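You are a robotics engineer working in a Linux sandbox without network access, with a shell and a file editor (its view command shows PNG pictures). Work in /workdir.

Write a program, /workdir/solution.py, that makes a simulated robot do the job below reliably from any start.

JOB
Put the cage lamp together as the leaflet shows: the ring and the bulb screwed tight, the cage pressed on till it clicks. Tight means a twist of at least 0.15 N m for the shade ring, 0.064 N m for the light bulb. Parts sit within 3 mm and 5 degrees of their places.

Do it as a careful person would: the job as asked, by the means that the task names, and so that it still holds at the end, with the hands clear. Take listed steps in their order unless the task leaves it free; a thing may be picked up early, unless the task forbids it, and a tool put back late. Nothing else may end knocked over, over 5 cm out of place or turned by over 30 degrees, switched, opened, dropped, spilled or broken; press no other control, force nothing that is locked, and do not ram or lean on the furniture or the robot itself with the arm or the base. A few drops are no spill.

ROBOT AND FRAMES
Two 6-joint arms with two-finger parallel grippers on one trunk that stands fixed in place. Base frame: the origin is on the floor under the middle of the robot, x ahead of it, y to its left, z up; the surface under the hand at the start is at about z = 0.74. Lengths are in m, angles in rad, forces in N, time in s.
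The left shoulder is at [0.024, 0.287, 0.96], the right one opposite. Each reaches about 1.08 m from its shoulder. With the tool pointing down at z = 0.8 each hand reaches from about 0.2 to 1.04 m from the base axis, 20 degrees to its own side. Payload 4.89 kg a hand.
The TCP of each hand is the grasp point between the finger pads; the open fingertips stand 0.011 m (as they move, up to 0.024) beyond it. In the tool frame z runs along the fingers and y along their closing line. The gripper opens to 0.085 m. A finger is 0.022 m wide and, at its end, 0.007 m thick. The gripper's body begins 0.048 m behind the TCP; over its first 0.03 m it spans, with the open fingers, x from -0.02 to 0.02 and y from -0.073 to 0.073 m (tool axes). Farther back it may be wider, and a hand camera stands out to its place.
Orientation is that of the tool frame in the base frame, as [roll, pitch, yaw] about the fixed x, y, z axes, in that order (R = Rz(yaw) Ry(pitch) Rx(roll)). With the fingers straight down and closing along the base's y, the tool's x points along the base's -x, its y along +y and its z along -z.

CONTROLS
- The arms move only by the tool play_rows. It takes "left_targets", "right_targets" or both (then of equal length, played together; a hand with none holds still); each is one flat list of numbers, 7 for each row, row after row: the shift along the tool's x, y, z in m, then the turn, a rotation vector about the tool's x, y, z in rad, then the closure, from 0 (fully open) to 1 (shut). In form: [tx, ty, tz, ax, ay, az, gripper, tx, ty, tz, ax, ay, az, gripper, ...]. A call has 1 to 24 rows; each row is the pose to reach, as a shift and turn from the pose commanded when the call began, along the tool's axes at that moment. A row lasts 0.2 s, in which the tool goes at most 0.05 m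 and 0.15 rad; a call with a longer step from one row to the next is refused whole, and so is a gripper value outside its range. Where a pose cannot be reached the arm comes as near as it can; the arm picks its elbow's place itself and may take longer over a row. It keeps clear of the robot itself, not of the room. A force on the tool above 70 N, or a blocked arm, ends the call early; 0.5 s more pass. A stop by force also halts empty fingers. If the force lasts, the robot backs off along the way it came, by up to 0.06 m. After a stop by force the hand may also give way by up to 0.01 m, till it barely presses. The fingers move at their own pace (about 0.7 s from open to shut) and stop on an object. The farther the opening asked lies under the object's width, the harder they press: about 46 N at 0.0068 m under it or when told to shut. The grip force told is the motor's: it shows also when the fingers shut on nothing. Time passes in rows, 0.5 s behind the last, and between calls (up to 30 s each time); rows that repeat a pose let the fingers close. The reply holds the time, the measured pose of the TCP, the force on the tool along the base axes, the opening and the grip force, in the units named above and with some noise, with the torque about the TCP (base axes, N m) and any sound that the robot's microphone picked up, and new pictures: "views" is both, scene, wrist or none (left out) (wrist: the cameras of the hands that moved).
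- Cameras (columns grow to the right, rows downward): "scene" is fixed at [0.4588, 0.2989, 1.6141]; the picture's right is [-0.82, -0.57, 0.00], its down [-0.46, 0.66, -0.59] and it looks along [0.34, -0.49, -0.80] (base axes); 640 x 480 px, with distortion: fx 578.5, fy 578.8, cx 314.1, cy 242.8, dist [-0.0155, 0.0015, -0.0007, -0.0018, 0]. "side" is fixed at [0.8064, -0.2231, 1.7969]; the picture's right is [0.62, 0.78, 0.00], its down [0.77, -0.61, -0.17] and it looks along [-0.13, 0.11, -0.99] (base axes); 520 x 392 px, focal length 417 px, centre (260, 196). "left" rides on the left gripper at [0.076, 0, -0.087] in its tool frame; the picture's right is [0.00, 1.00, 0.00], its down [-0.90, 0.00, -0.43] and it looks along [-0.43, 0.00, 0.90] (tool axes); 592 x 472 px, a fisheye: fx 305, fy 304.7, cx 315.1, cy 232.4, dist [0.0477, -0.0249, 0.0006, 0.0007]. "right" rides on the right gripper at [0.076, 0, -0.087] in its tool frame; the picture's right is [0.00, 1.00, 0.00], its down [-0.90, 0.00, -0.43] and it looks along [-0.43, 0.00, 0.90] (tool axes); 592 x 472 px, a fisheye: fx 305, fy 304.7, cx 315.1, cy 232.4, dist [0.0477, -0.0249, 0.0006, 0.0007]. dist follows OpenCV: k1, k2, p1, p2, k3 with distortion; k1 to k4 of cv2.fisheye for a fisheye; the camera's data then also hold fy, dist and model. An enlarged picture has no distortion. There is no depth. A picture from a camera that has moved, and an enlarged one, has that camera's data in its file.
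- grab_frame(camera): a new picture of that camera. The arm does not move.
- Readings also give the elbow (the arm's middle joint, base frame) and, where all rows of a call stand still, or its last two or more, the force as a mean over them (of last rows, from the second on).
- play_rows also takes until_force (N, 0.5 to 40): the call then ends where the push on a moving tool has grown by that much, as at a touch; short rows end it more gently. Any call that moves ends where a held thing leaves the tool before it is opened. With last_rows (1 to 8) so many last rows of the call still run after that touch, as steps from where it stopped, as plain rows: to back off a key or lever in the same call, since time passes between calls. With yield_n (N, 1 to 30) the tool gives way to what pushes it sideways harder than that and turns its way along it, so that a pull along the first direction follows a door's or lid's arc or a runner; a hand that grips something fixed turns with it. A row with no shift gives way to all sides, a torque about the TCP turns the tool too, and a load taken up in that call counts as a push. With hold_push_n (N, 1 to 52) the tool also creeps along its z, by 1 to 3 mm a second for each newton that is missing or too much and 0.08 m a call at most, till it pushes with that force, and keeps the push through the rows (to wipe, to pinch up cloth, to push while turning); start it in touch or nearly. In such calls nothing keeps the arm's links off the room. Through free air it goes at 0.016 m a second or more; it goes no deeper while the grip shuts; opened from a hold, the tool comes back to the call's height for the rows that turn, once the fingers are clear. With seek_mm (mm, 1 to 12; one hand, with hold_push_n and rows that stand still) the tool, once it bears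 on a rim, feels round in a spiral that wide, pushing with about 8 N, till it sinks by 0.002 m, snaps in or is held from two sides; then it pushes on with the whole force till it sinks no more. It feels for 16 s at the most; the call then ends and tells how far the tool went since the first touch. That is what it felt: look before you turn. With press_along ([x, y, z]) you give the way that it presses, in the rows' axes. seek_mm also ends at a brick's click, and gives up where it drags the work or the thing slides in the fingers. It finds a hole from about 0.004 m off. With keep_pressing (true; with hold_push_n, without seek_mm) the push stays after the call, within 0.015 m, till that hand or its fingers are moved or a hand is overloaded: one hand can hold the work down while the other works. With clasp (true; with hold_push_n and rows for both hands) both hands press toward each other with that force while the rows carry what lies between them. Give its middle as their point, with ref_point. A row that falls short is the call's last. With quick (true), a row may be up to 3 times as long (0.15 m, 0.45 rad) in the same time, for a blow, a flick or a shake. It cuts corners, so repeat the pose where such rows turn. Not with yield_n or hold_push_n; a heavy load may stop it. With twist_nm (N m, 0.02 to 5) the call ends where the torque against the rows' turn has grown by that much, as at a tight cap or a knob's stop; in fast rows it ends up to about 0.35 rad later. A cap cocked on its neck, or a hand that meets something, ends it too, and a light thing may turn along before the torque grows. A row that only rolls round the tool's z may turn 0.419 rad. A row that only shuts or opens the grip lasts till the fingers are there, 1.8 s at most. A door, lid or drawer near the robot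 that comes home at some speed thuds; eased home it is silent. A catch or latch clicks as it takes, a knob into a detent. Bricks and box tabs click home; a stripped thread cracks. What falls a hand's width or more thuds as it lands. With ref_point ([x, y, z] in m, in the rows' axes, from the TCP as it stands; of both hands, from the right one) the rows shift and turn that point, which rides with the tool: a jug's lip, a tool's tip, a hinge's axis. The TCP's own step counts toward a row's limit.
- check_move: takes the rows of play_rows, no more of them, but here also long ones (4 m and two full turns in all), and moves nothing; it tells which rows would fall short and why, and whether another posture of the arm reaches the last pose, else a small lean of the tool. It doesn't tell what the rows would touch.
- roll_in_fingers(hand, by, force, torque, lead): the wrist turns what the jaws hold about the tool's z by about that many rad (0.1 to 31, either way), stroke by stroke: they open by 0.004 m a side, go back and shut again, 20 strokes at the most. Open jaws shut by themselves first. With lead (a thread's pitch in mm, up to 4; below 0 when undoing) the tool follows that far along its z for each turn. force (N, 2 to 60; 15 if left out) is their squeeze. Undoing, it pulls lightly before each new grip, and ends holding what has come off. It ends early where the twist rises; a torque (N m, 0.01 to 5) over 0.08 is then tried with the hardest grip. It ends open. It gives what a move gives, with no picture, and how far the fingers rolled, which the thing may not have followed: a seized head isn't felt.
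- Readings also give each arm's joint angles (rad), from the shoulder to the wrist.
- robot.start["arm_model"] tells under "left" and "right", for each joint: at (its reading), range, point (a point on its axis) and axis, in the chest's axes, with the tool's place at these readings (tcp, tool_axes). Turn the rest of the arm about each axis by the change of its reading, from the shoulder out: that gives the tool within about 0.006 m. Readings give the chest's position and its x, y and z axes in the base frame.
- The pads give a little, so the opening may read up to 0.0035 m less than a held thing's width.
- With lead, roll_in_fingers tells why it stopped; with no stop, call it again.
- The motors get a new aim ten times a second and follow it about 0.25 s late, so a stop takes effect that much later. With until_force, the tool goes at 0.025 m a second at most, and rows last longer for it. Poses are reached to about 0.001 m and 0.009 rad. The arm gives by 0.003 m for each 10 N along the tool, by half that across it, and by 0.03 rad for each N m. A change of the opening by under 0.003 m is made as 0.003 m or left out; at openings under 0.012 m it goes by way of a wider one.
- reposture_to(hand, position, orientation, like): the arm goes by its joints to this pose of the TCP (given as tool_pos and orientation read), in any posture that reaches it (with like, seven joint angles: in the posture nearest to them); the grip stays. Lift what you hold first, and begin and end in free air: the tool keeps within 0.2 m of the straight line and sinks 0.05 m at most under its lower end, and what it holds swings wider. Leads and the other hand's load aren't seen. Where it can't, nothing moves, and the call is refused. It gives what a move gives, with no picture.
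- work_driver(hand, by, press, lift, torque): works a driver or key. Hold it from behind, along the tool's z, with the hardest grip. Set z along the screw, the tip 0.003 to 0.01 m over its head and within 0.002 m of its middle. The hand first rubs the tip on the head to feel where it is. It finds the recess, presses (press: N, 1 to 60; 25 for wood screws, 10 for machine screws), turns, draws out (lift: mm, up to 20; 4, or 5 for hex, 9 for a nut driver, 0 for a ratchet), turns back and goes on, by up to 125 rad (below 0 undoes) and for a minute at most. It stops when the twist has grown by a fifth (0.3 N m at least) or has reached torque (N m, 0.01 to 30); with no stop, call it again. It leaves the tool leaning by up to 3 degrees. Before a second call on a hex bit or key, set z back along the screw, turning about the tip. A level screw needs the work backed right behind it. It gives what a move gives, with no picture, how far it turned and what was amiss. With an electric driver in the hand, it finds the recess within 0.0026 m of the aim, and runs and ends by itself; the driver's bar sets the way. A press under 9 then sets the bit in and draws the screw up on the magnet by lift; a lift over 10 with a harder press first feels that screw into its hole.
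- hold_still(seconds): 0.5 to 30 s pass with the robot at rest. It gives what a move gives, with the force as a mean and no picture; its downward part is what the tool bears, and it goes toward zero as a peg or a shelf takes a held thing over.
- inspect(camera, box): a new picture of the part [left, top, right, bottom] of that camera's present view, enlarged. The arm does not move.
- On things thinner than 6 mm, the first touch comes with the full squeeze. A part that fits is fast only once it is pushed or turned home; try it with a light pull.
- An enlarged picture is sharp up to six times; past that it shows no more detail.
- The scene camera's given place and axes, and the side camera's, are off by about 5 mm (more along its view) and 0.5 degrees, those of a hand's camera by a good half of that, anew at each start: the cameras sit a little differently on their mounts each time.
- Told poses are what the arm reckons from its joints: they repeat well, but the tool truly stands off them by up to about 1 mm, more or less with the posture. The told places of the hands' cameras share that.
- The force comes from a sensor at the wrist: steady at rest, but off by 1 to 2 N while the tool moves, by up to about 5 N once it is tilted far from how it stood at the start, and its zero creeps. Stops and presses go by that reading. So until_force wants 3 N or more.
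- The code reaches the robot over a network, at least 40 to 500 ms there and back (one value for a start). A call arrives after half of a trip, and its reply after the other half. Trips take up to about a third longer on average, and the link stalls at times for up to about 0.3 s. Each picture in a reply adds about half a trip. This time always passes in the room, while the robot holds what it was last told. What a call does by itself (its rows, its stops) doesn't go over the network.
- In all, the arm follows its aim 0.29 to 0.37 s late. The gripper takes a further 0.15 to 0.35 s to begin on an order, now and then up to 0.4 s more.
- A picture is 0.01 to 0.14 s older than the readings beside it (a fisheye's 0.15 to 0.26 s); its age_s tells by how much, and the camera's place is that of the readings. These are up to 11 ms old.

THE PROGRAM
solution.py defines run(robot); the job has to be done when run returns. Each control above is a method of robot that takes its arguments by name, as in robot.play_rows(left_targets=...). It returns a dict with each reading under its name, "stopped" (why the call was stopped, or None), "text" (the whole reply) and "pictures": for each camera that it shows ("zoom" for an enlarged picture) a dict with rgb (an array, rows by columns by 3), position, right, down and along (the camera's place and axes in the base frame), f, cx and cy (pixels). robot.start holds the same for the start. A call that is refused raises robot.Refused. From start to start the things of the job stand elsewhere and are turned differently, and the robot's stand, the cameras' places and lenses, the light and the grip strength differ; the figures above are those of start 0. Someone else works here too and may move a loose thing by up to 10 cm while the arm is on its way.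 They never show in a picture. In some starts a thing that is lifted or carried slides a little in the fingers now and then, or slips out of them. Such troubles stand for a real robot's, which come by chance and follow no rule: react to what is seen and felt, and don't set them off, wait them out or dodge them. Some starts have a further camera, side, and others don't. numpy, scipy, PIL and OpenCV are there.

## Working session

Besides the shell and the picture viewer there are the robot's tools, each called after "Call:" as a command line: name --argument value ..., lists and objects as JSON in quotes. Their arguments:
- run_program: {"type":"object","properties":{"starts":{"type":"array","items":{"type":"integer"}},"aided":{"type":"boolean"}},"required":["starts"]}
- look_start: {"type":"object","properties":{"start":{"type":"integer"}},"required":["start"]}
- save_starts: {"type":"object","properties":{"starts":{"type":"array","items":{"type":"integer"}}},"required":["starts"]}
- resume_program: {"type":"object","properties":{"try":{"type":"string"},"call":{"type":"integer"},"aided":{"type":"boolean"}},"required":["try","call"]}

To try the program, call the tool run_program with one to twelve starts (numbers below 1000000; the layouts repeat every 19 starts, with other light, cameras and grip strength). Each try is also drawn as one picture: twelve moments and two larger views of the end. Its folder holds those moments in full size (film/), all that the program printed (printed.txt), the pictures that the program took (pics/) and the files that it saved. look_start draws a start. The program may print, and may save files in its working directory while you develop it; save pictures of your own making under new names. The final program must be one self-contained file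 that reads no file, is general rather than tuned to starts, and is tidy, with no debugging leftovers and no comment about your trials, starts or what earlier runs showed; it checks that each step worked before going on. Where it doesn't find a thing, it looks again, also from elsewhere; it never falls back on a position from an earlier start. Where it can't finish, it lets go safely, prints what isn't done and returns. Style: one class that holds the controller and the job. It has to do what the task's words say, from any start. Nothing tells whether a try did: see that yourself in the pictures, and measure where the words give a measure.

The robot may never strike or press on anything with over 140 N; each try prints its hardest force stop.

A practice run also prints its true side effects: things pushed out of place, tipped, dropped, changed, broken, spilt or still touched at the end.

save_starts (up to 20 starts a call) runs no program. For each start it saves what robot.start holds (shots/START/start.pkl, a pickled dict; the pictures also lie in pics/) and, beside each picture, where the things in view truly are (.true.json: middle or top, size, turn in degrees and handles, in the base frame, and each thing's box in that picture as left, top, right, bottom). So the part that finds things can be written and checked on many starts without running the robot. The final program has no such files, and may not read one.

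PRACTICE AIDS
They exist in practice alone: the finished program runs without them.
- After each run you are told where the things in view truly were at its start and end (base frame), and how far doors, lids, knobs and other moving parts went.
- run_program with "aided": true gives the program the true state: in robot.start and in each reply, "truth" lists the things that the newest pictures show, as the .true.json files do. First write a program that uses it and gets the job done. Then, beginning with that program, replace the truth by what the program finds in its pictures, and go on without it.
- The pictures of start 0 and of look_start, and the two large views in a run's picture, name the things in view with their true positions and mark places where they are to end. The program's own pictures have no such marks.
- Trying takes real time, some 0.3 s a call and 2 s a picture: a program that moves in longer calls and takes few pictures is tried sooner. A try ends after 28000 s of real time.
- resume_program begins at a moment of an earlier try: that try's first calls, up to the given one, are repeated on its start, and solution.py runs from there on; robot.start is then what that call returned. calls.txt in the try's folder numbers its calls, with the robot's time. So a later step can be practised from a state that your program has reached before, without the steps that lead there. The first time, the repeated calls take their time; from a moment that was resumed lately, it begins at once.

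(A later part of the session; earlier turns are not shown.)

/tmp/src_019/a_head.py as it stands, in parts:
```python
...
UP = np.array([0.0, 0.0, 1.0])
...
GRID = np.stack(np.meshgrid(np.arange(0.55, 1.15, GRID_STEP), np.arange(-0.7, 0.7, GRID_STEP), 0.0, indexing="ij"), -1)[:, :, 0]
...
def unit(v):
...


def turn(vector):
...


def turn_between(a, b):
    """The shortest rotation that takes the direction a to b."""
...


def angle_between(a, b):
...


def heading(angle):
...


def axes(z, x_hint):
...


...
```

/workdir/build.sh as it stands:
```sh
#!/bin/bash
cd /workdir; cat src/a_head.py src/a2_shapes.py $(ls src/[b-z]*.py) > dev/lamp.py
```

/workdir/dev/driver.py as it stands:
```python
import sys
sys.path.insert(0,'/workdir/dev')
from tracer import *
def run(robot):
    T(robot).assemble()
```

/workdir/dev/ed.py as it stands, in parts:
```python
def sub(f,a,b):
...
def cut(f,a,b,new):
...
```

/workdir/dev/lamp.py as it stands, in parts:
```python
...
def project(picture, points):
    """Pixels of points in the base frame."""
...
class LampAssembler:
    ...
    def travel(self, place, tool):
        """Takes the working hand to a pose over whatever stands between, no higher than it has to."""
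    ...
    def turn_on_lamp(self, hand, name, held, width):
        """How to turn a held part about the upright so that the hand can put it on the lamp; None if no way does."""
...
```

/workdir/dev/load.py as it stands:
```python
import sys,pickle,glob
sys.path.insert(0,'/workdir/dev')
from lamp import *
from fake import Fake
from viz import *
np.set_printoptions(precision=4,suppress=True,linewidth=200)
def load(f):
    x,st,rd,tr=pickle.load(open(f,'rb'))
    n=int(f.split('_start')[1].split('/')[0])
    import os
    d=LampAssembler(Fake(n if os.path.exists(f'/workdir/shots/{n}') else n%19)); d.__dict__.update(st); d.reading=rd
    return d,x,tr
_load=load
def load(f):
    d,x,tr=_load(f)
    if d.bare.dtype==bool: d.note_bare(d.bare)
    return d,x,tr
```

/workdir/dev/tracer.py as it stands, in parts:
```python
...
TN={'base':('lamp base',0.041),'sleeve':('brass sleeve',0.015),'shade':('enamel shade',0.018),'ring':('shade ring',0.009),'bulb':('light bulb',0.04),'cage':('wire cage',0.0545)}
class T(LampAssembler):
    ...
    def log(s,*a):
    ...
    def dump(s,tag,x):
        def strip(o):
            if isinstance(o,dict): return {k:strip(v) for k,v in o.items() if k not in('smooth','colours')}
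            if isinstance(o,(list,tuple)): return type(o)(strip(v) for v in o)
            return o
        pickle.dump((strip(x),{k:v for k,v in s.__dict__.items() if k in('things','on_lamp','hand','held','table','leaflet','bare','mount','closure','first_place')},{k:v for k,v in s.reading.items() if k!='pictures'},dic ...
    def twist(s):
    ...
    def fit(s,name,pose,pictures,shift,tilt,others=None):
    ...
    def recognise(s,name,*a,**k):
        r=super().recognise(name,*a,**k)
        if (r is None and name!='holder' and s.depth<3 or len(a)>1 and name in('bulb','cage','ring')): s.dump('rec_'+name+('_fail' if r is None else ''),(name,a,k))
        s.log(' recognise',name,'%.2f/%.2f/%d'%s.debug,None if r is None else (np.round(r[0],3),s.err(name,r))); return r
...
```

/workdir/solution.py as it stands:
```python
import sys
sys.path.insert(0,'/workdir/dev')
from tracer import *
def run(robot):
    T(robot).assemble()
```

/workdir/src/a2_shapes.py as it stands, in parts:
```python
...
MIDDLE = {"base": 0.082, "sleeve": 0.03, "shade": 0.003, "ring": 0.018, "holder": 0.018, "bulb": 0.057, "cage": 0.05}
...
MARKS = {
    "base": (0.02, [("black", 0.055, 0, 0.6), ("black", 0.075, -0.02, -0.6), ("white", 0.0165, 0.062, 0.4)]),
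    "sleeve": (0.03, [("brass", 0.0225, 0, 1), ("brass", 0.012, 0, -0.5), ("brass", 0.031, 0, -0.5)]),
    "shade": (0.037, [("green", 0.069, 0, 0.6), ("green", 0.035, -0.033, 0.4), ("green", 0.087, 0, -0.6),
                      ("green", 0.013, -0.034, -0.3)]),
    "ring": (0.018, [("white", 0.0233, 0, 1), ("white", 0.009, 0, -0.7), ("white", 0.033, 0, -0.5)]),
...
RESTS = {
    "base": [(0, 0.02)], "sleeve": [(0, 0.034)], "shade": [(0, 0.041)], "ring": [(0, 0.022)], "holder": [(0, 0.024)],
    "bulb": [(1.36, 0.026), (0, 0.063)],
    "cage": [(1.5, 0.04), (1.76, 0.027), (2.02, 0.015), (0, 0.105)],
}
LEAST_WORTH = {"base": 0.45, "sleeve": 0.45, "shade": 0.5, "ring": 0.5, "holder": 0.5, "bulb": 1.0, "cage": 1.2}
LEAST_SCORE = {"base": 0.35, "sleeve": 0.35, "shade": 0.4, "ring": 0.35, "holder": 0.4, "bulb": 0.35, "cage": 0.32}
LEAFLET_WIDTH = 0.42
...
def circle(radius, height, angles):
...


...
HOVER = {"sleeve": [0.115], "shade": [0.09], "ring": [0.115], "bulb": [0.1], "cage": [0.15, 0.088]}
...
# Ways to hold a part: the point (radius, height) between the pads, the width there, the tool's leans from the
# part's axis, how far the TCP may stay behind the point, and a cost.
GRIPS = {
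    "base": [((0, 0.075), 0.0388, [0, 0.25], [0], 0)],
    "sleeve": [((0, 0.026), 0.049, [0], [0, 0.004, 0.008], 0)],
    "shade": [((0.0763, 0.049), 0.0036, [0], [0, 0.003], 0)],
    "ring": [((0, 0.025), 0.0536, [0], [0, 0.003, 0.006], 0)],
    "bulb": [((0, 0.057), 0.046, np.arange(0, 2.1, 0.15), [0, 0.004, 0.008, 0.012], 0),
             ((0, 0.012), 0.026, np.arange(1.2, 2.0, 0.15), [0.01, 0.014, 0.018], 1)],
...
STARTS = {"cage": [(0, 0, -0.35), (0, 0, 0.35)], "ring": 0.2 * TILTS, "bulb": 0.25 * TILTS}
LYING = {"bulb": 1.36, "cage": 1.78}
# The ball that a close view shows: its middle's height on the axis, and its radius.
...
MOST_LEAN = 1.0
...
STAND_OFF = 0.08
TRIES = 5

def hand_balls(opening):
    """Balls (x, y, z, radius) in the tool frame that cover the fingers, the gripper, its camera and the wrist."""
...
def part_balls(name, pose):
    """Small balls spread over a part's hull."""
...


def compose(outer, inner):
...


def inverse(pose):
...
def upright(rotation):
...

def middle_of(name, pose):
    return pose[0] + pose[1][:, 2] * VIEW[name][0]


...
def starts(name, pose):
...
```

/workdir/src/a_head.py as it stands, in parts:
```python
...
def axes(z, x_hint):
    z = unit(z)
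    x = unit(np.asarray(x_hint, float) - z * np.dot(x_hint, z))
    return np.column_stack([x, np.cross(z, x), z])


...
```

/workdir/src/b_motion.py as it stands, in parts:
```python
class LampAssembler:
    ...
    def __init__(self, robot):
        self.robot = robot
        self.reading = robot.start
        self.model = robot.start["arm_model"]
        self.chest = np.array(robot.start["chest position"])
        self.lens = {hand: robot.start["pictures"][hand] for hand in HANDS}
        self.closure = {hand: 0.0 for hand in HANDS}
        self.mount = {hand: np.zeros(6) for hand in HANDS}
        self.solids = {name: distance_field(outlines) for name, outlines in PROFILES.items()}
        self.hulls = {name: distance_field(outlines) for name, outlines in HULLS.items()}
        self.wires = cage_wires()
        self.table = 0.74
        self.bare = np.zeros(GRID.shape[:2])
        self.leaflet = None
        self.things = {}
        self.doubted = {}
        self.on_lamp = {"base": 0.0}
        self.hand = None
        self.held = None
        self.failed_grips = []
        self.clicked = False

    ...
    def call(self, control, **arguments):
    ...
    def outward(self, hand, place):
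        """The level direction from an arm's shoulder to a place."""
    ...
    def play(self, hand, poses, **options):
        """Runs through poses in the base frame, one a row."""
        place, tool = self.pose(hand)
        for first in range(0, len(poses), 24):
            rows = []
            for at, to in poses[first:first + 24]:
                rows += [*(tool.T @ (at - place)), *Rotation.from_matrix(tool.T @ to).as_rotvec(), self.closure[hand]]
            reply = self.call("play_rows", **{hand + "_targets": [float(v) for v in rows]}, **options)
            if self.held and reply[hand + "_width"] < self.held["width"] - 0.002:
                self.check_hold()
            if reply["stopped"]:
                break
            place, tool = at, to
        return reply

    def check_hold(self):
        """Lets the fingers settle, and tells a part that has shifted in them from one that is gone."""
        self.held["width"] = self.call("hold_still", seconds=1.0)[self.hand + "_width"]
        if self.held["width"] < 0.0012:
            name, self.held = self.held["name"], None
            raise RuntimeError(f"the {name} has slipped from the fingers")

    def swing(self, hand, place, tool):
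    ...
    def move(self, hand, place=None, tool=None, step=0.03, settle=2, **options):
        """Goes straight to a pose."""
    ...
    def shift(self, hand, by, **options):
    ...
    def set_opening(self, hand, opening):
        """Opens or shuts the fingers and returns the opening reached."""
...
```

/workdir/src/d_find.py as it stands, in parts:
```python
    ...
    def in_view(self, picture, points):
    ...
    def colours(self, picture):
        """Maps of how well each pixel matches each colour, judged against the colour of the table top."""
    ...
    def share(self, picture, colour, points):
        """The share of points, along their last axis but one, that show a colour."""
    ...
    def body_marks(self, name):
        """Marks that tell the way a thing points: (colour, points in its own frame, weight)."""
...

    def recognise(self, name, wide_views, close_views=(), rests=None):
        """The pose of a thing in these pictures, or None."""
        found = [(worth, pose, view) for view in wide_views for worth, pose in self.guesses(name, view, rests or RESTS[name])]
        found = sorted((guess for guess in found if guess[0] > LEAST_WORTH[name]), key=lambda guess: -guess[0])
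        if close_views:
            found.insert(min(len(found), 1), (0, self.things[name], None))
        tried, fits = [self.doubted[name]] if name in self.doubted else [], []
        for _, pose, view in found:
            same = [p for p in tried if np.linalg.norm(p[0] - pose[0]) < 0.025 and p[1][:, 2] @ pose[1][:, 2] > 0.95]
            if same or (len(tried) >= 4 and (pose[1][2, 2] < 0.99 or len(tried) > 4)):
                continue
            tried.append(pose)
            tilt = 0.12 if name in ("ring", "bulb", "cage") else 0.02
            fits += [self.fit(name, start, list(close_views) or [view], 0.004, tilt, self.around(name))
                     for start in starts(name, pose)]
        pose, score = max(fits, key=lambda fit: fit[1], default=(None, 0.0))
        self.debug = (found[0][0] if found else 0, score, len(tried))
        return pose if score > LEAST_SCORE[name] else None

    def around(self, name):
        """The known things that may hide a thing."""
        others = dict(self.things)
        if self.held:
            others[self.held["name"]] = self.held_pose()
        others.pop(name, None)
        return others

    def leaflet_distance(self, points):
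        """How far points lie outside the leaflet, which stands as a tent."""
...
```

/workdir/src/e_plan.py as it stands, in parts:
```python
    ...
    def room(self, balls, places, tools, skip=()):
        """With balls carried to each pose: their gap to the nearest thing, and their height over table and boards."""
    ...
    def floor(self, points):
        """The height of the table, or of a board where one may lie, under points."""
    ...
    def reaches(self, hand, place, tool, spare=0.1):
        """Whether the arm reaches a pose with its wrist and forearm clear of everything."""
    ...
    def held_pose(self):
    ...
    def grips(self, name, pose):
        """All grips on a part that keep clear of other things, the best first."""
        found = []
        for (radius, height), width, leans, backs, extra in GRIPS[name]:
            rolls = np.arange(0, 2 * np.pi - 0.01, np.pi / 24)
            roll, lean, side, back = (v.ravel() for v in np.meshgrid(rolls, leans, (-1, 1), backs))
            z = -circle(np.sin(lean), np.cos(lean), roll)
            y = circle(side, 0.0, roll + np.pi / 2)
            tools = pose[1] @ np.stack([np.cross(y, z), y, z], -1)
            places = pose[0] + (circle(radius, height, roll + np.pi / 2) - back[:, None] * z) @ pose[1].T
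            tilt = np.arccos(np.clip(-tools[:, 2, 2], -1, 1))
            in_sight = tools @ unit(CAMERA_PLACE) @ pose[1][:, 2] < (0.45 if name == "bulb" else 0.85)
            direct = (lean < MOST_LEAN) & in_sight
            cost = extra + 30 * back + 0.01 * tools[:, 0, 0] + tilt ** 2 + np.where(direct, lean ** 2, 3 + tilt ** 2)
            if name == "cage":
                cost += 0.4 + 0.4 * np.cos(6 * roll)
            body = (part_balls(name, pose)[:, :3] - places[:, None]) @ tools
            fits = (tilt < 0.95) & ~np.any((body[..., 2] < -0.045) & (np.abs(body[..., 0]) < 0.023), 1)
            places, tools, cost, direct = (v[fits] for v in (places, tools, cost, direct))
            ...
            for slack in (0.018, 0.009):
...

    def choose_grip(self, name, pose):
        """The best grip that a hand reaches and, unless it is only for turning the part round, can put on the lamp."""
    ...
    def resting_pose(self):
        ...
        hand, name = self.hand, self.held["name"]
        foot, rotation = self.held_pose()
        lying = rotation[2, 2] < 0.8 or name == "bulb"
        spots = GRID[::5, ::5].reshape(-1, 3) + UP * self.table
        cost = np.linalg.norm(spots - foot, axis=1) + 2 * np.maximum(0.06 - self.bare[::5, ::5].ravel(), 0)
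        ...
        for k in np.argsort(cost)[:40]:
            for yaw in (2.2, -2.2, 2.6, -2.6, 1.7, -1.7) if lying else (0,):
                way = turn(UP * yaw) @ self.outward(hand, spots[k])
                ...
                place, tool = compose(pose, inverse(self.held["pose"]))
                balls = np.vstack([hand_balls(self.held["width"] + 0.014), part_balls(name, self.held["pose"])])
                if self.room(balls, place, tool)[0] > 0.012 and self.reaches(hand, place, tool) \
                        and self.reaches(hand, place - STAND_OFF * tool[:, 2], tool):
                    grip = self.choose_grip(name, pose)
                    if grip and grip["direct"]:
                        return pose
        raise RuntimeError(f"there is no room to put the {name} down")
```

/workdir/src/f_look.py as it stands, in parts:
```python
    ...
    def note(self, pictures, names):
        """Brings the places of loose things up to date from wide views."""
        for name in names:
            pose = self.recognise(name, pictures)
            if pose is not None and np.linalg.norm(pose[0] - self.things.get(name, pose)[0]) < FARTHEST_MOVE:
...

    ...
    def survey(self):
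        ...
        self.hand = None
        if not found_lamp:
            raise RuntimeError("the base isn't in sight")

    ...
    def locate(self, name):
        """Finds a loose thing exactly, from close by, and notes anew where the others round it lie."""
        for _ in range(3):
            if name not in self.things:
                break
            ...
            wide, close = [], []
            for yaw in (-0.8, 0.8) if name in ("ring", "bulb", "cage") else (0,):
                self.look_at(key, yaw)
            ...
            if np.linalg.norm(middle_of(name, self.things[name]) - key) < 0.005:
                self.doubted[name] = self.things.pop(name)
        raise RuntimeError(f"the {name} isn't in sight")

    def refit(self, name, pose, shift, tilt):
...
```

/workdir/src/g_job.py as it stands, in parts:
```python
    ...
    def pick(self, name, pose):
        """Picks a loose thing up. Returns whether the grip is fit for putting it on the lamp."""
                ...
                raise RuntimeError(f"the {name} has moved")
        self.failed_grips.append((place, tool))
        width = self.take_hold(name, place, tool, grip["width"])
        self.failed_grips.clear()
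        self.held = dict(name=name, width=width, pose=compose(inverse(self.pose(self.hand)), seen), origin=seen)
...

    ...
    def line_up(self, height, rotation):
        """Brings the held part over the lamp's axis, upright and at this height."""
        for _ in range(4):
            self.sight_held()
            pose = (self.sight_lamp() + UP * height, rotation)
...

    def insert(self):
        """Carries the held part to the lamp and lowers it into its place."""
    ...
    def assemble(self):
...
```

View /workdir/v/a.png

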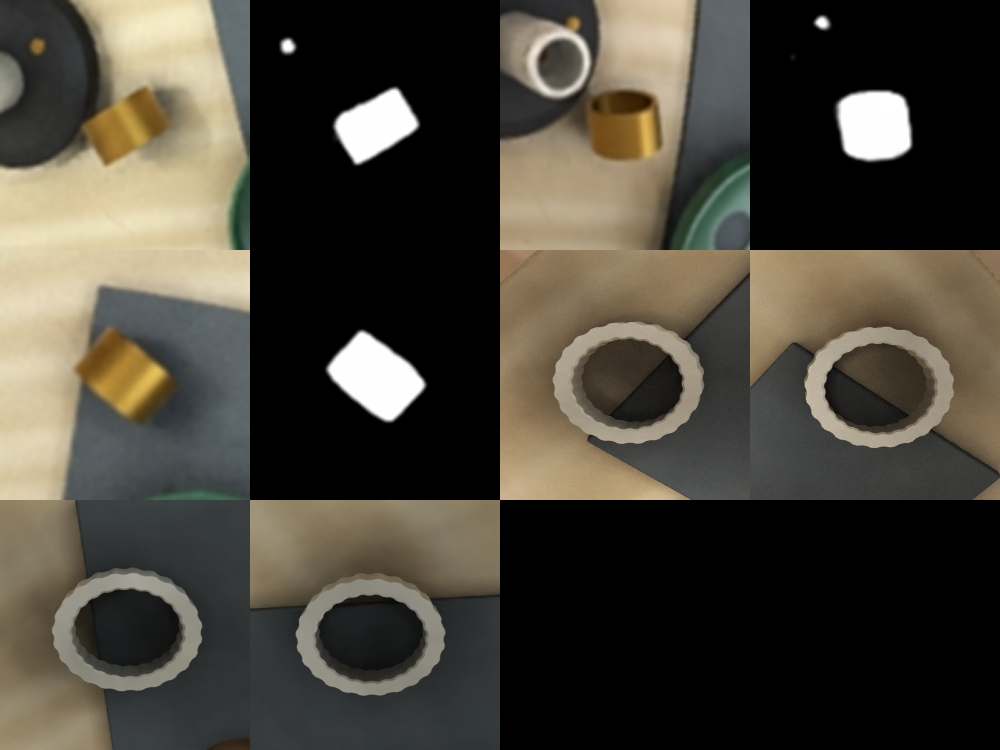

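```bash
cd /workdir; PYTHONPATH=dev python - <<'E'
from ed import *
sub('src/a2_shapes.py','''LEAST_WORTH =''','''# How a part shows from any side: its colour, the height of a key point on its axis, and the radii round that point
# at which the colour is expected and is not.
BLOBS = {"sleeve": ("brass", 0.015, 0.019, 0.034), "shade": ("green", 0.02, 0.045, 0.088), "ring": ("white", 0.009, 0.021, 0.034),
         "bulb": ("white", 0.057, 0.015, 0.03), "cage": ("brass", 0.101, 0.004, 0.017)}
# Parts whose two ends are alike.
TUBES = ("sleeve", "ring")
LEAST_WORTH =''')
sub('src/a2_shapes.py','''    "sleeve": [((0, 0.026), 0.049, [0], [0, 0.004, 0.008], 0)],
''','''    "sleeve": [((0, 0.026), 0.049, [0], [0, 0.004, 0.008], 0),
               ((0, 0.015), 0.049, [0.3, 0.55, 0.7, 0.8, 2.34, 2.44], [0.011, 0.014], 0.5),
               ((0.0225, 0.036), 0.0039, [0, 0.3, 0.6], [0, 0.004], 1),
               ((0, 0.015), 0.049, np.arange(1.0, 2.2, 0.19), [0.005, 0.011], 3)],
''')
sub('src/a2_shapes.py','''    "ring": [((0, 0.025), 0.0536, [0], [0, 0.003, 0.006], 0)],
''','''    "ring": [((0, 0.025), 0.0536, [0], [0, 0.003, 0.006], 0),
             ((0, 0.009), 0.0536, [0.3, 0.55, 0.7, 0.8, 2.34, 2.44], [0.013], 0.5),
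             ((0.0233, 0.03), 0.0069, [0, 0.3, 0.6], [0, 0.004], 1),
             ((0, 0.009), 0.0536, np.arange(1.0, 2.2, 0.19), [0.005, 0.011], 3)],
''')
sub('src/a2_shapes.py','''part's axis, how far the TCP may stay behind the point, and a cost.''','''part's axis, how far the TCP may stay behind the point, and a cost. Grips with a cost only serve to lay a part out anew.''')
sub('src/a2_shapes.py','LYING = {"bulb": 1.36, "cage": 1.78}','LYING = {"sleeve": np.pi / 2, "ring": np.pi / 2, "bulb": 1.36, "cage": 1.78}')
sub('src/a2_shapes.py','TRIES = 5','TRIES = 7')
sub('src/a2_shapes.py','''def middle_of(''','''def flipped(name, pose):
    """A tube's pose, with its other end taken for the foot."""
    return 2 * middle_of(name, pose) - pose[0], pose[1] @ turn([np.pi, 0, 0])


def middle_of(''')
sub('src/a_head.py','''    z = unit(z)
    x = unit(np.asarray(x_hint, float) - z * np.dot(x_hint, z))
    return np.column_stack([x, np.cross(z, x), z])
''','''    """Axes with this z, and x as near to the hint as it can be."""
    z = unit(z)
    y = unit(np.cross(z, x_hint))
    return np.stack([np.cross(y, z), y, z], -1)
''')
sub('src/e_plan.py','direct = (lean < MOST_LEAN) & in_sight','direct = (lean < MOST_LEAN) & in_sight & (extra == 0)')
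cut('src/e_plan.py','''        foot, rotation = self.held_pose()
        lying =''','''        spots = GRID[::5''','''        if name in TUBES and self.held["pose"][1][2, 2] > 0:
            self.held["pose"] = flipped(name, self.held["pose"])
        foot, rotation = self.held_pose()
        lying = self.held["pose"][1][2, 2] > -0.6 if name in TUBES else rotation[2, 2] < 0.8 or name == "bulb"
        tilt = LYING[name] if lying else 0.0
        rotation = turn(unit(np.cross(UP, rotation[:, 2])) * tilt) @ upright(rotation)
        behind = rotation[:, 2] if lying else -rotation @ self.held["pose"][1][2]
        hand_shape = hand_balls(self.held["width"] + 0.014)
        balls = np.vstack([hand_shape, part_balls(name, self.held["pose"])])
''')
cut('src/e_plan.py','''            for yaw in (2.2, -2.2, 2.6''','''                    grip = self.choose_grip''','''            for yaw in (2.2, -2.2, 2.6, -2.6, 1.7, -1.7):
                turned = turn_between(unit(behind * [1, 1, 0]), turn(UP * yaw) @ self.outward(hand, spots[k])) @ rotation
                pose = (spots[k] - turned[:, 2] * MIDDLE[name], turned)
                pose = (pose[0] + UP * (self.floor(spots[k]) - part_balls(name, pose)[:, 2].min()), turned)
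                place, tool = compose(pose, inverse(self.held["pose"]))
                if self.room(balls, place, tool)[0] > 0.012 and self.reaches(hand, place, tool) \\
                        and self.reaches(hand, place - STAND_OFF * tool[:, 2], tool):
''')
sub('src/e_plan.py','''                    if grip and grip["direct"]:
''','''                    if grip and (grip["direct"] or name in TUBES and grip["cost"] < 6):
''')
sub('src/e_plan.py','''        hand_shape = hand_balls(self.held["width"] + 0.014)
        balls = np.vstack([hand_shape, part_balls''','''        balls = np.vstack([hand_balls(self.held["width"] + 0.014), part_balls''')
sub('src/b_motion.py','''            if self.held and reply[hand + "_width"] < self.held["width"] - 0.002:''','''            if self.held and (reply[hand + "_width"] < self.held["width"] - 0.002 or "left the tool" in str(reply["stopped"])):''')
sub('src/b_motion.py','''        self.doubted = {}
''','''        self.doubted = {}
        self.strays = set()
''')
cut('src/d_find.py','''    def recognise(''','''    def around(''','''    def blob_worth(self, name, picture, keys):
        """How well a picture shows a part's colour round each key point, and none of it farther out."""
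        colour, _, inner, outer = BLOBS[name]
        rounds = circle(1.0, 0.0, np.arange(12) * np.pi / 6) @ axes(keys - picture["position"], heading(0)).transpose(0, 2, 1)
        return self.share(picture, colour, keys[:, None] + inner * rounds) \\
            - 0.7 * self.share(picture, colour, keys[:, None] + outer * rounds)

    def over_views(self, pictures, keys, judge):
        """The mean of a judgement of key points over the pictures that show them."""
        total, count = np.zeros(len(keys)), np.full(len(keys), 0.1)
        for picture in pictures:
            shown = self.in_view(picture, keys)
            if shown.any():
                total[shown] += judge(picture, shown)
            count += shown
        return total / count

    def stray_guesses(self, name, pictures):
        """Likely poses of a part that may lie any way up, also on other things, each with its worth."""
        colour, key = BLOBS[name][:2]
        balls = part_balls(name, (-key * UP, np.eye(3)))[::3]
        marks = self.body_marks(name) or [(colour, balls[:, :3] * 0.93 + UP * key, 1.0)]
        keys = (GRID[::2, ::2, None] + UP * (self.table + np.arange(0.01, 0.18, 0.008))[:, None]).reshape(-1, 3)
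        gap = np.min(self.room(np.zeros((1, 4)), keys, np.eye(3), [name]), 0)
        keys = keys[(gap > 0) & (gap < np.linalg.norm(balls[:, :3], axis=1).max()) & (self.leaflet_distance(keys) > 0.02)]
        worth = self.over_views(pictures, keys, lambda picture, shown: self.blob_worth(name, picture, keys[shown]))
        keys, ways = keys[np.argsort(-worth)[:100]], np.zeros((100, 3))

        def judge(picture, shown):
            turns = axes(ways[shown], np.cross(ways[shown], keys[shown] - picture["position"])).transpose(0, 2, 1)
            return self.blob_worth(name, picture, keys[shown]) + sum(
                weight * self.share(picture, tone, keys[shown, None] + (points - UP * key) @ turns) for tone, points, weight in marks)

        random = np.random.default_rng(0)
        for spread in (0.3, 0.3, 0.15, 0.08):
            keys, ways = np.repeat(keys, 30, 0), np.repeat(ways, 30, 0)
            keys, ways = keys + random.normal(0, 0.012 * spread, keys.shape), unit(ways + random.normal(0, spread, keys.shape))
            if name in TUBES:
                ways *= np.sign(ways[:, 2:])
            support = np.min(self.room(balls, keys, axes(ways, heading(0)), [name]), 0)
            worth = self.over_views(pictures, keys, judge) - 30 * np.maximum(np.abs(support + 0.002) - 0.006, 0)
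            order = np.argsort(-worth)
            kinds = np.unique(np.round(np.c_[keys / 0.03, ways / 0.3])[order], axis=0, return_index=True)[1]
            best = order[np.sort(kinds)[:100]]
            keys, ways, worth = keys[best], ways[best], worth[best]
        return [(value, (at - way * key, axes(way, heading(0))), [p for p in pictures if self.in_view(p, at)])
                for value, at, way in zip(worth, keys, ways) if value > LEAST_STRAY_WORTH]

    def likeliest(self, name, guesses):
        """The few best guesses that differ from one another, and from a place where the thing was looked for in vain."""
        kept = []
        for _, pose, views in sorted(guesses, key=lambda guess: -guess[0]):
            others = [other for other, _ in kept] + [self.doubted[name]] * (name in self.doubted) if name in self.doubted else [other for other, _ in kept]
            same = any(np.linalg.norm(p[0] - pose[0]) < 0.025 and p[1][:, 2] @ pose[1][:, 2] > 0.95 for p in others)
            if not same and len(kept) < (5 if pose[1][2, 2] > 0.99 else 4):
                kept.append((pose, views))
        return kept

    def recognise(self, name, wide_views, close_views=(), rests=None):
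        """The pose of a thing in these pictures, or None."""
        found = [(worth, pose, [view]) for view in wide_views for worth, pose in self.guesses(name, view, rests or RESTS[name])
                 if worth > LEAST_WORTH[name]]
        if close_views:
            found.append((max([guess[0] for guess in found], default=0), self.things[name], close_views))
        stray = name in self.strays and name not in self.on_lamp
        guesses = self.likeliest(name, found) + (self.likeliest(name, self.stray_guesses(name, wide_views)) if stray else [])
        tilt = 0.12 if stray or name in STARTS else 0.02
        fits = [self.fit(name, start, close_views or views, 0.004, tilt, self.around(name))
                for pose, views in guesses for start in starts(name, pose)]
        pose, score = max(fits, key=lambda fit: fit[1], default=(None, 0.0))
        self.debug = (max([g[0] for g in found], default=0), score, len(guesses))
        if score < LEAST_SCORE[name]:
            return None
        return flipped(name, pose) if name in TUBES and pose[1][2, 2] < 0 else pose

''')
sub('src/d_find.py','''[other for other, _ in kept] + [self.doubted[name]] * (name in self.doubted) if name in self.doubted else [other for other, _ in kept]''','''[other for other, _ in kept] + ([self.doubted[name]] if name in self.doubted else [])''')
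sub('src/a2_shapes.py','LEAST_SCORE =','LEAST_STRAY_WORTH = 0.8\nLEAST_SCORE =')
sub('src/f_look.py','''        for name in names:
            pose = self.recognise''','''        for name in sorted(names, key=lambda name: name in self.strays):
            pose = self.recognise''')
sub('src/f_look.py','''        if not found_lamp:
            raise''','''        if "base" not in self.things:
            raise''')
sub('src/f_look.py','''if name in ("ring", "bulb", "cage") else (0,):''','''if name in STARTS or name in self.strays else (0,):''')
sub('src/f_look.py','''                self.doubted[name] = self.things.pop(name)
''','''                self.doubted[name] = self.things.pop(name)
        self.strays |= {name} & BLOBS.keys()
''')
sub('src/g_job.py','''        self.failed_grips.append((place, tool))
''','''        self.failed_grips.append((place, tool))
        self.strays |= {name} & BLOBS.keys()
''')
E
./build.sh
cat > /tmp/f.py <<'E'
import sys,time; sys.path.insert(0,'/workdir/dev')
from load import *
from tracer import TN
for f in sys.argv[1:]:
    d,(name,a,k),tr=load(f); d.strays={name}
    T=tr[TN[name][0]]
    def e(pose): return 'tilt %.0f/%d'%(np.degrees(angle_between(pose[1][:,2],UP)),T['tilt']),np.round(1000*(pose[0]+TN[name][1]*pose[1][:,2]-T['centre']),0)
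    t=time.time(); g=d.stray_guesses(name,a[0]); t0=time.time()-t
    print(f[5:],T['centre'],'%.1fs'%t0,['%.2f'%x[0] for x in g[:1]],[e(p) for p,_ in d.likeliest(name,g)])
    t=time.time(); pose=d.recognise(name,*a,**k); t1=time.time()-t
    if pose is None: print('   None',d.debug); continue
    d.things[name]=pose
    g=d.choose_grip(name,pose)
    print('   %.2f'%d.debug[1],*e(pose),g and ('%.2f'%g['cost'],g['hand'],bool(g['direct']),g['width'],'lean %.2f'%angle_between(-g['tool'][:,2],pose[1][:,2]),g['tool'][:,2].round(2),g['tool'][:,0].round(2)),'%.1f'%t1)
E
python /tmp/f.py runs/021_start27/0{187,200,215,222}*sleeve_fail.pkl runs/021_start48/0{202,215,230}*sleeve_fail.pkl runs/021_start4[67]/*rec_{ring,bulb,cage}.pkl
```

```text
021_start27/0187_rec_sleeve_fail.pkl [0.774, 0.036, 0.765] 0.6s ['1.71'] [('tilt 88/90', array([-0., -1., -3.])), ('tilt 88/90', array([-1., -2., -0.])), ('tilt 61/90', array([ 2., -0., -3.])), ('tilt 70/90', array([ 1., -1., -5.]))]
   0.81 tilt 89/90 [-1. -2. -2.] ('6.40', 'left', False, 0.049, 'lean 1.57', array([ 0.03, -0.1 , -0.99]), array([-0.93, -0.35,  0.01])) 1.0
021_start27/0200_rec_sleeve_fail.pkl [0.774, 0.036, 0.765] 0.6s ['1.81'] [('tilt 86/90', array([-1., -5., -6.])), ('tilt 75/90', array([-2., -4., -4.])), ('tilt 87/90', array([-1., -7., -8.])), ('tilt 59/90', array([-3., -6., -4.])), ('tilt 5/90', array([ -1., -10., -11.]))]
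   0.82 tilt 89/90 [-1. -5. -5.] ('6.43', 'left', False, 0.049, 'lean 1.57', array([ 0.06, -0.2 , -0.98]), array([-0.93, -0.37,  0.02])) 1.0
021_start27/0215_rec_sleeve_fail.pkl [0.774, 0.036, 0.765] 0.7s ['1.73'] [('tilt 89/90', array([ 0., -0., -5.])), ('tilt 87/90', array([ 0., -1., -3.])), ('tilt 67/90', array([ 1.,  0., -2.])), ('tilt 59/90', array([ 1., -1., -4.]))]
   0.74 tilt 89/90 [-0. -1. -3.] ('6.39', 'left', False, 0.049, 'lean 1.57', array([ 0.05, -0.17, -0.98]), array([-0.93, -0.37,  0.01])) 1.3
021_start27/0222_rec_sleeve_fail.pkl [0.774, 0.036, 0.765] 0.6s ['1.64'] [('tilt 88/90', array([ 2., -5., -6.])), ('tilt 88/90', array([ 1., -4., -6.])), ('tilt 81/90', array([-0., -3., -4.])), ('tilt 59/90', array([-1., -4., -3.]))]
   0.68 tilt 90/90 [ 2. -4. -5.] ('6.39', 'left', False, 0.049, 'lean 1.57', array([ 0.08, -0.17, -0.98]), array([-0.91, -0.42,  0.  ])) 0.9
021_start48/0202_rec_sleeve_fail.pkl [0.677, 0.233, 0.771] 0.5s ['1.47'] [('tilt 86/90', array([ 1., -1., -7.])), ('tilt 90/90', array([ 0., -1., -5.])), ('tilt 82/90', array([ 1., -3., -4.])), ('tilt 88/90', array([ 0., -3., -6.]))]
   0.83 tilt 89/90 [-0.  1. -2.] ('4.98', 'left', False, 0.049, 'lean 0.80', array([-0.52,  0.45, -0.72]), array([-0.53,  0.49,  0.69])) 0.7
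021_start48/0215_rec_sleeve_fail.pkl [0.677, 0.233, 0.771] 0.6s [] []
   None (0, 0.0, 0)
021_start48/0230_rec_sleeve_fail.pkl [0.677, 0.233, 0.771] 0.7s ['1.81'] [('tilt 51/90', array([-1., -2., -2.])), ('tilt 27/90', array([-2.,  6., -7.])), ('tilt 45/90', array([-3., -1., -3.])), ('tilt 62/90', array([-1.,  3., -4.]))]
   0.45 tilt 38/90 [-0.  2. -2.] ('0.44', 'left', True, 0.049, 'lean 0.00', array([-0.59, -0.2 , -0.78]), array([-0.8 ,  0.06,  0.59])) 0.9
021_start46/0242_rec_ring.pkl [0.654, -0.385, 0.754] 0.6s ['1.60'] [('tilt 36/11', array([194.,  49.,  10.])), ('tilt 44/11', array([194.,  49.,  10.])), ('tilt 25/11', array([199.,  50.,   5.])), ('tilt 5/11', array([-2.,  0.,  7.])), ('tilt 5/11', array([191.,  49.,  13.]))]
   0.60 tilt 11/11 [ 0.  0. -1.] ('0.12', 'right', True, 0.0536, 'lean 0.00', array([ 0.19,  0.03, -0.98]), array([-0.98, -0.02, -0.19])) 2.2
021_start47/0252_rec_ring.pkl [0.727, -0.268, 0.755] 0.6s ['1.66'] [('tilt 86/0', array([138., -87.,   6.])), ('tilt 53/0', array([139., -89.,   4.])), ('tilt 35/0', array([141., -87.,   4.])), ('tilt 80/0', array([141., -87.,   4.]))]
   0.59 tilt 1/0 [1. 0. 1.] ('-0.01', 'right', True, 0.0536, 'lean 0.00', array([ 0.02,  0.  , -1.  ]), array([-1.  , -0.  , -0.02])) 1.4
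021_start46/0452_rec_bulb.pkl [0.8, -0.341, 0.786] 1.0s ['1.45'] [('tilt 99/0', array([  -6., -372.,  -20.])), ('tilt 161/0', array([  -7., -352.,   -8.])), ('tilt 76/0', array([ -14., -335.,  -23.])), ('tilt 151/0', array([  -7., -333.,    1.])), ('tilt 8/0', array([187., 113.,  40.]))]
   0.72 tilt 11/0 [-2. -3.  1.] ('0.26', 'right', True, 0.046, 'lean 0.45', array([ 0.1 ,  0.23, -0.97]), array([-0.38, -0.89, -0.25])) 4.0
021_start47/0462_rec_bulb.pkl [0.845, -0.348, 0.76] 1.0s ['1.58'] [('tilt 122/78', array([  9., -14.,  23.])), ('tilt 133/78', array([ 13., -12.,  25.])), ('tilt 81/78', array([ 1., -1.,  2.])), ('tilt 105/78', array([4., 0., 9.]))]
   0.50 tilt 79/78 [ 1. -0.  1.] ('3.23', 'right', False, 0.046, 'lean 1.35', array([-0.02,  0.01, -1.  ]), array([-0.96,  0.26,  0.02])) 7.1
021_start47/0522_rec_bulb.pkl [0.762, -0.397, 0.76] 1.0s ['1.66'] [('tilt 127/78', array([-5.,  5., 16.])), ('tilt 82/78', array([1., 1., 1.])), ('tilt 61/78', array([-0.,  3.,  2.])), ('tilt 126/78', array([-4.,  8., 14.]))]
   0.55 tilt 76/78 [1. 1. 0.] ('1.01', 'right', True, 0.046, 'lean 0.60', array([ 0.56, -0.35, -0.75]), array([ 0.65, -0.38,  0.66])) 7.2
021_start47/0540_rec_bulb.pkl [0.762, -0.397, 0.76] 1.0s ['1.56'] [('tilt 119/78', array([-3.,  1., 14.])), ('tilt 69/78', array([-0.,  1., -0.])), ('tilt 100/78', array([ 1., -0.,  3.])), ('tilt 138/78', array([-7.,  5., 17.]))]
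   0.57 tilt 76/78 [1. 1. 1.] ('1.02', 'right', True, 0.046, 'lean 0.60', array([ 0.56, -0.37, -0.75]), array([ 0.66, -0.35,  0.66])) 6.7
021_start46/0669_rec_cage.pkl [0.902, -0.317, 0.776] 1.1s ['1.54'] [('tilt 101/103', array([-2., -2., -5.])), ('tilt 121/103', array([-6., -9.,  3.])), ('tilt 142/103', array([-14., -17.,  22.])), ('tilt 109/103', array([ 4., -9.,  1.]))]
   0.53 tilt 103/103 [-1. -1. -2.] ('1.61', 'right', True, 0.0638, 'lean 0.87', array([ 0.33,  0.72, -0.6 ]), array([0.25, 0.55, 0.8 ])) 7.1
021_start47/0771_rec_cage.pkl [0.936, -0.175, 0.776] 1.0s ['1.62'] [('tilt 95/103', array([-0., -0.,  1.])), ('tilt 120/103', array([-11.,   5.,   6.])), ('tilt 134/103', array([-9., 14., 14.])), ('tilt 91/103', array([10.,  5.,  2.]))]
   0.52 tilt 103/103 [0. 1. 0.] ('1.79', 'right', True, 0.0638, 'lean 0.99', array([ 0.31, -0.66, -0.69]), array([ 0.3 , -0.62,  0.72])) 7.0
```

```bash
cd /workdir; PYTHONPATH=dev python - <<'E'
from ed import *
sub('src/d_find.py','''    def stray_guesses(self, name, pictures):''','''    def without_known(self, name, picture):
        """The picture with a part's colour blanked out where other known things of that colour stand."""
        colour = BLOBS[name][0]
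        tones = self.colours(picture)[colour].copy()
        for other, pose in self.around(name).items():
            if any(mark[0] == colour for mark in MARKS[other][1]):
                points = part_balls(other, pose)[:, :3]
                if other == "base":
                    points = points[points[:, 2] > pose[0][2] + max(0.025, *self.on_lamp.values())]
                if len(points) and self.in_view(picture, points).any():
                    cv2.fillConvexPoly(tones, cv2.convexHull(np.round(project(picture, points)).astype(np.int32)), 0)
        return dict(picture, colours={**picture["colours"], colour: tones})

    def stray_guesses(self, name, wide_views):''')
sub('src/d_find.py','''        colour, key = BLOBS[name][:2]
''','''        colour, key = BLOBS[name][:2]
        pictures = [self.without_known(name, view) for view in wide_views]
''')
sub('src/d_find.py','''    def over_views(self, pictures, keys, judge):
        """The mean of a judgement of key points over the pictures that show them."""''','''    def over_views(self, name, pictures, keys, judge):
        """The mean of a judgement of key points over the pictures that show them, less their way from the last known place."""''')
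sub('src/d_find.py','return total / count\n','return total / count - np.linalg.norm((keys - self.strays[name])[:, :2], axis=1)\n')
s=open('src/d_find.py').read().replace('self.over_views(pictures','self.over_views(name, pictures'); open('src/d_find.py','w').write(s)
sub('src/b_motion.py','self.strays = set()','self.strays = {}')
sub('src/b_motion.py','''            name, self.held = self.held["name"], None
''','''            name, self.held = self.held["name"], None
            self.strays[name] = self.pose(self.hand)[0]
''')
sub('src/f_look.py','''        self.strays |= {name} & BLOBS.keys()
''','''        self.strays.setdefault(name, self.things["base"][0] if name in self.things else GRID.mean((0, 1)))
''')
sub('src/f_look.py','''        self.strays.setdefault(name, self.things["base"][0] if name in self.things else GRID.mean((0, 1)))
''','''        self.strays.setdefault(name, GRID.mean((0, 1)))
''')
sub('src/g_job.py','''        self.strays |= {name} & BLOBS.keys()
''','''        self.strays[name] = place
''')
sub('src/g_job.py','''        for _ in range(3):
            if self.pick(''','''        for _ in range(4):
            if self.pick(''')
sub('dev/tracer.py',"'closure','first_place'","'closure','strays','doubted'")
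sub('dev/tracer.py',"len(a)>1 and name in('bulb','cage','ring'))","len(a)>1 and name in('bulb','cage','ring') or name in s.strays and name not in s.on_lamp)")
E
./build.sh; sed -i 's/d.strays={name}/d.strays=d.strays or {name:np.array(tr[TN[name][0]]["centre"])+0.05}/' /tmp/f.py
python /tmp/f.py runs/021_start27/0187*sleeve_fail.pkl runs/021_start48/0{202,230}*sleeve_fail.pkl runs/021_start4[67]/*rec_{ring,bulb}.pkl | cut -c1-260
cat > dev/dropper.py <<'E'
import sys
sys.path.insert(0,'/workdir/dev')
from tracer import *
class D(T):
    todo=None
    def insert(s):
        name=s.held['name']; hand=s.hand
        if s.todo is None:
            s.rng=np.random.default_rng(int(s.robot.start['pictures']['left']['rgb'].sum())%9973)
            s.todo=list(PARTS)
        if name in s.todo:
            s.todo.remove(name)
            rot=s.turn_on_lamp(hand,name,s.held['pose'],s.held['width'])
            P,R=compose((s.things['base'][0]+UP*HOVER[name][0],rot),inverse(s.held['pose']))
            p,r=s.pose(hand); f=s.rng.uniform(0.35,0.95)
            at=p+(P-p)*f; at[2]=P[2]
            s.travel(at-unit((P-p)*[1,1,0])*0.04,Slerp([0,1],Rotation.from_matrix([r,R]))(f).as_matrix())
            s.closure[hand]=float(np.clip(1-(s.held['width']+0.008)/0.085,0,1)); h=s.held; s.held=None
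            s.move(hand,at+unit((P-p)*[1,1,0])*0.02,step=0.02)
            s.shift(hand,UP*0.03); s.set_opening(hand,0.0); s.held=h
            s.call('grab_frame',camera='scene'); s.log('DROP',name,'%.2f'%f,s.truth.get(TN[name][0]))
            s.check_hold()
        return super().insert()
PARTS=['sleeve','shade','ring','bulb','cage']
def run(robot):
    D(robot).assemble()
E
cp dev/driver.py solution.py
```

```text
021_start27/0187_rec_sleeve_fail.pkl [0.774, 0.036, 0.765] 0.5s ['1.64'] [('tilt 88/90', array([-1., -1., -2.])), ('tilt 89/90', array([-1., -2., -4.])), ('tilt 74/90', array([-3., -3.,  0.])), ('tilt 72/90', array([ 2., -1., -5.]))]
   0.81 tilt 89/90 [-1. -2. -2.] ('6.41', 'left', False, 0.049, 'lean 1.57', array([ 0.07, -0.2 , -0.98]), array([-0.93, -0.36,  0.01])) 0.9
021_start48/0202_rec_sleeve_fail.pkl [0.677, 0.233, 0.771] 0.4s ['1.39'] [('tilt 85/90', array([ 1., -1., -7.])), ('tilt 90/90', array([ 1., -1., -6.])), ('tilt 87/90', array([ 1., -2., -5.])), ('tilt 60/90', array([-2.,  2., -3.]))]
   0.82 tilt 90/90 [-1.  0. -5.] ('4.99', 'left', False, 0.049, 'lean 0.80', array([-0.5 ,  0.48, -0.72]), array([-0.54,  0.48,  0.69])) 0.5
021_start48/0230_rec_sleeve_fail.pkl [0.677, 0.233, 0.771] 0.6s ['1.74'] [('tilt 34/90', array([-2.,  5., -4.])), ('tilt 60/90', array([-2., -1., -2.])), ('tilt 51/90', array([-2.,  2., -4.])), ('tilt 29/90', array([-1.,  6., -6.]))]
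   0.53 tilt 31/90 [-1.  6. -4.] ('0.29', 'left', True, 0.049, 'lean 0.00', array([-0.47, -0.21, -0.86]), array([-0.86, -0.09,  0.5 ])) 0.8
021_start46/0242_rec_ring.pkl [0.654, -0.385, 0.754] 0.6s ['1.50'] [('tilt 24/11', array([-2., -0., 10.])), ('tilt 26/11', array([-2., -0.,  9.])), ('tilt 17/11', array([-1., -0.,  7.])), ('tilt 28/11', array([-1., -0.,  6.]))]
   0.60 tilt 11/11 [ 0.  0. -1.] ('0.12', 'right', True, 0.0536, 'lean 0.00', array([ 0.19,  0.03, -0.98]), array([-0.98, -0.02, -0.19])) 3.8
021_start47/0252_rec_ring.pkl [0.727, -0.268, 0.755] 0.6s ['1.45'] [('tilt 12/0', array([ 1.,  0., 10.])), ('tilt 12/0', array([0., 0., 9.])), ('tilt 32/0', array([ 1., -0.,  7.])), ('tilt 28/0', array([0., 0., 8.]))]
   0.59 tilt 1/0 [1. 0. 1.] ('-0.01', 'right', True, 0.0536, 'lean 0.00', array([ 0.02, -0.  , -1.  ]), array([-1.  , -0.02, -0.02])) 3.8
021_start46/0452_rec_bulb.pkl [0.8, -0.341, 0.786] 1.0s ['1.25'] [('tilt 137/0', array([173., 111.,  72.])), ('tilt 79/0', array([178., 110.,  71.])), ('tilt 154/0', array([-2., 13., 18.])), ('tilt 45/0', array([ 0., 20.,  1.]))]
   0.72 tilt 11/0 [-2. -3.  1.] ('0.26', 'right', True, 0.046, 'lean 0.45', array([ 0.1 ,  0.23, -0.97]), array([-0.38, -0.89, -0.25])) 4.7
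021_start47/0462_rec_bulb.pkl [0.845, -0.348, 0.76] 1.0s ['1.53'] [('tilt 130/78', array([ 13., -12.,  24.])), ('tilt 73/78', array([ 2., -0., -1.])), ('tilt 95/78', array([ 1., -0.,  4.])), ('tilt 144/78', array([18., -9., 18.]))]
   0.50 tilt 78/78 [ 1. -0.  1.] ('3.23', 'right', False, 0.046, 'lean 1.35', array([-0.02, -0.02, -1.  ]), array([-0.96,  0.27,  0.02])) 6.5
021_start47/0522_rec_bulb.pkl [0.762, -0.397, 0.76] 0.9s ['1.57'] [('tilt 115/78', array([-2.,  3., 12.])), ('tilt 85/78', array([ 0., -1., -3.])), ('tilt 133/78', array([-5.,  6., 19.])), ('tilt 71/78', array([1., 2., 2.]))]
   0.55 tilt 76/78 [1. 1. 0.] ('1.01', 'right', True, 0.046, 'lean 0.60', array([ 0.56, -0.35, -0.75]), array([ 0.65, -0.38,  0.66])) 6.5
021_start47/0540_rec_bulb.pkl [0.762, -0.397, 0.76] 0.9s ['1.48'] [('tilt 119/78', array([-3.,  2., 14.])), ('tilt 83/78', array([-0.,  1.,  1.])), ('tilt 64/78', array([-1.,  3.,  2.])), ('tilt 140/78', array([-7.,  6., 17.]))]
   0.57 tilt 76/78 [1. 1. 1.] ('1.01', 'right', True, 0.046, 'lean 0.60', array([ 0.58, -0.32, -0.75]), array([ 0.63, -0.41,  0.66])) 6.5
```

```bash
cd /workdir; cp dev/dropper.py solution.py
```

```text
(no output)
```

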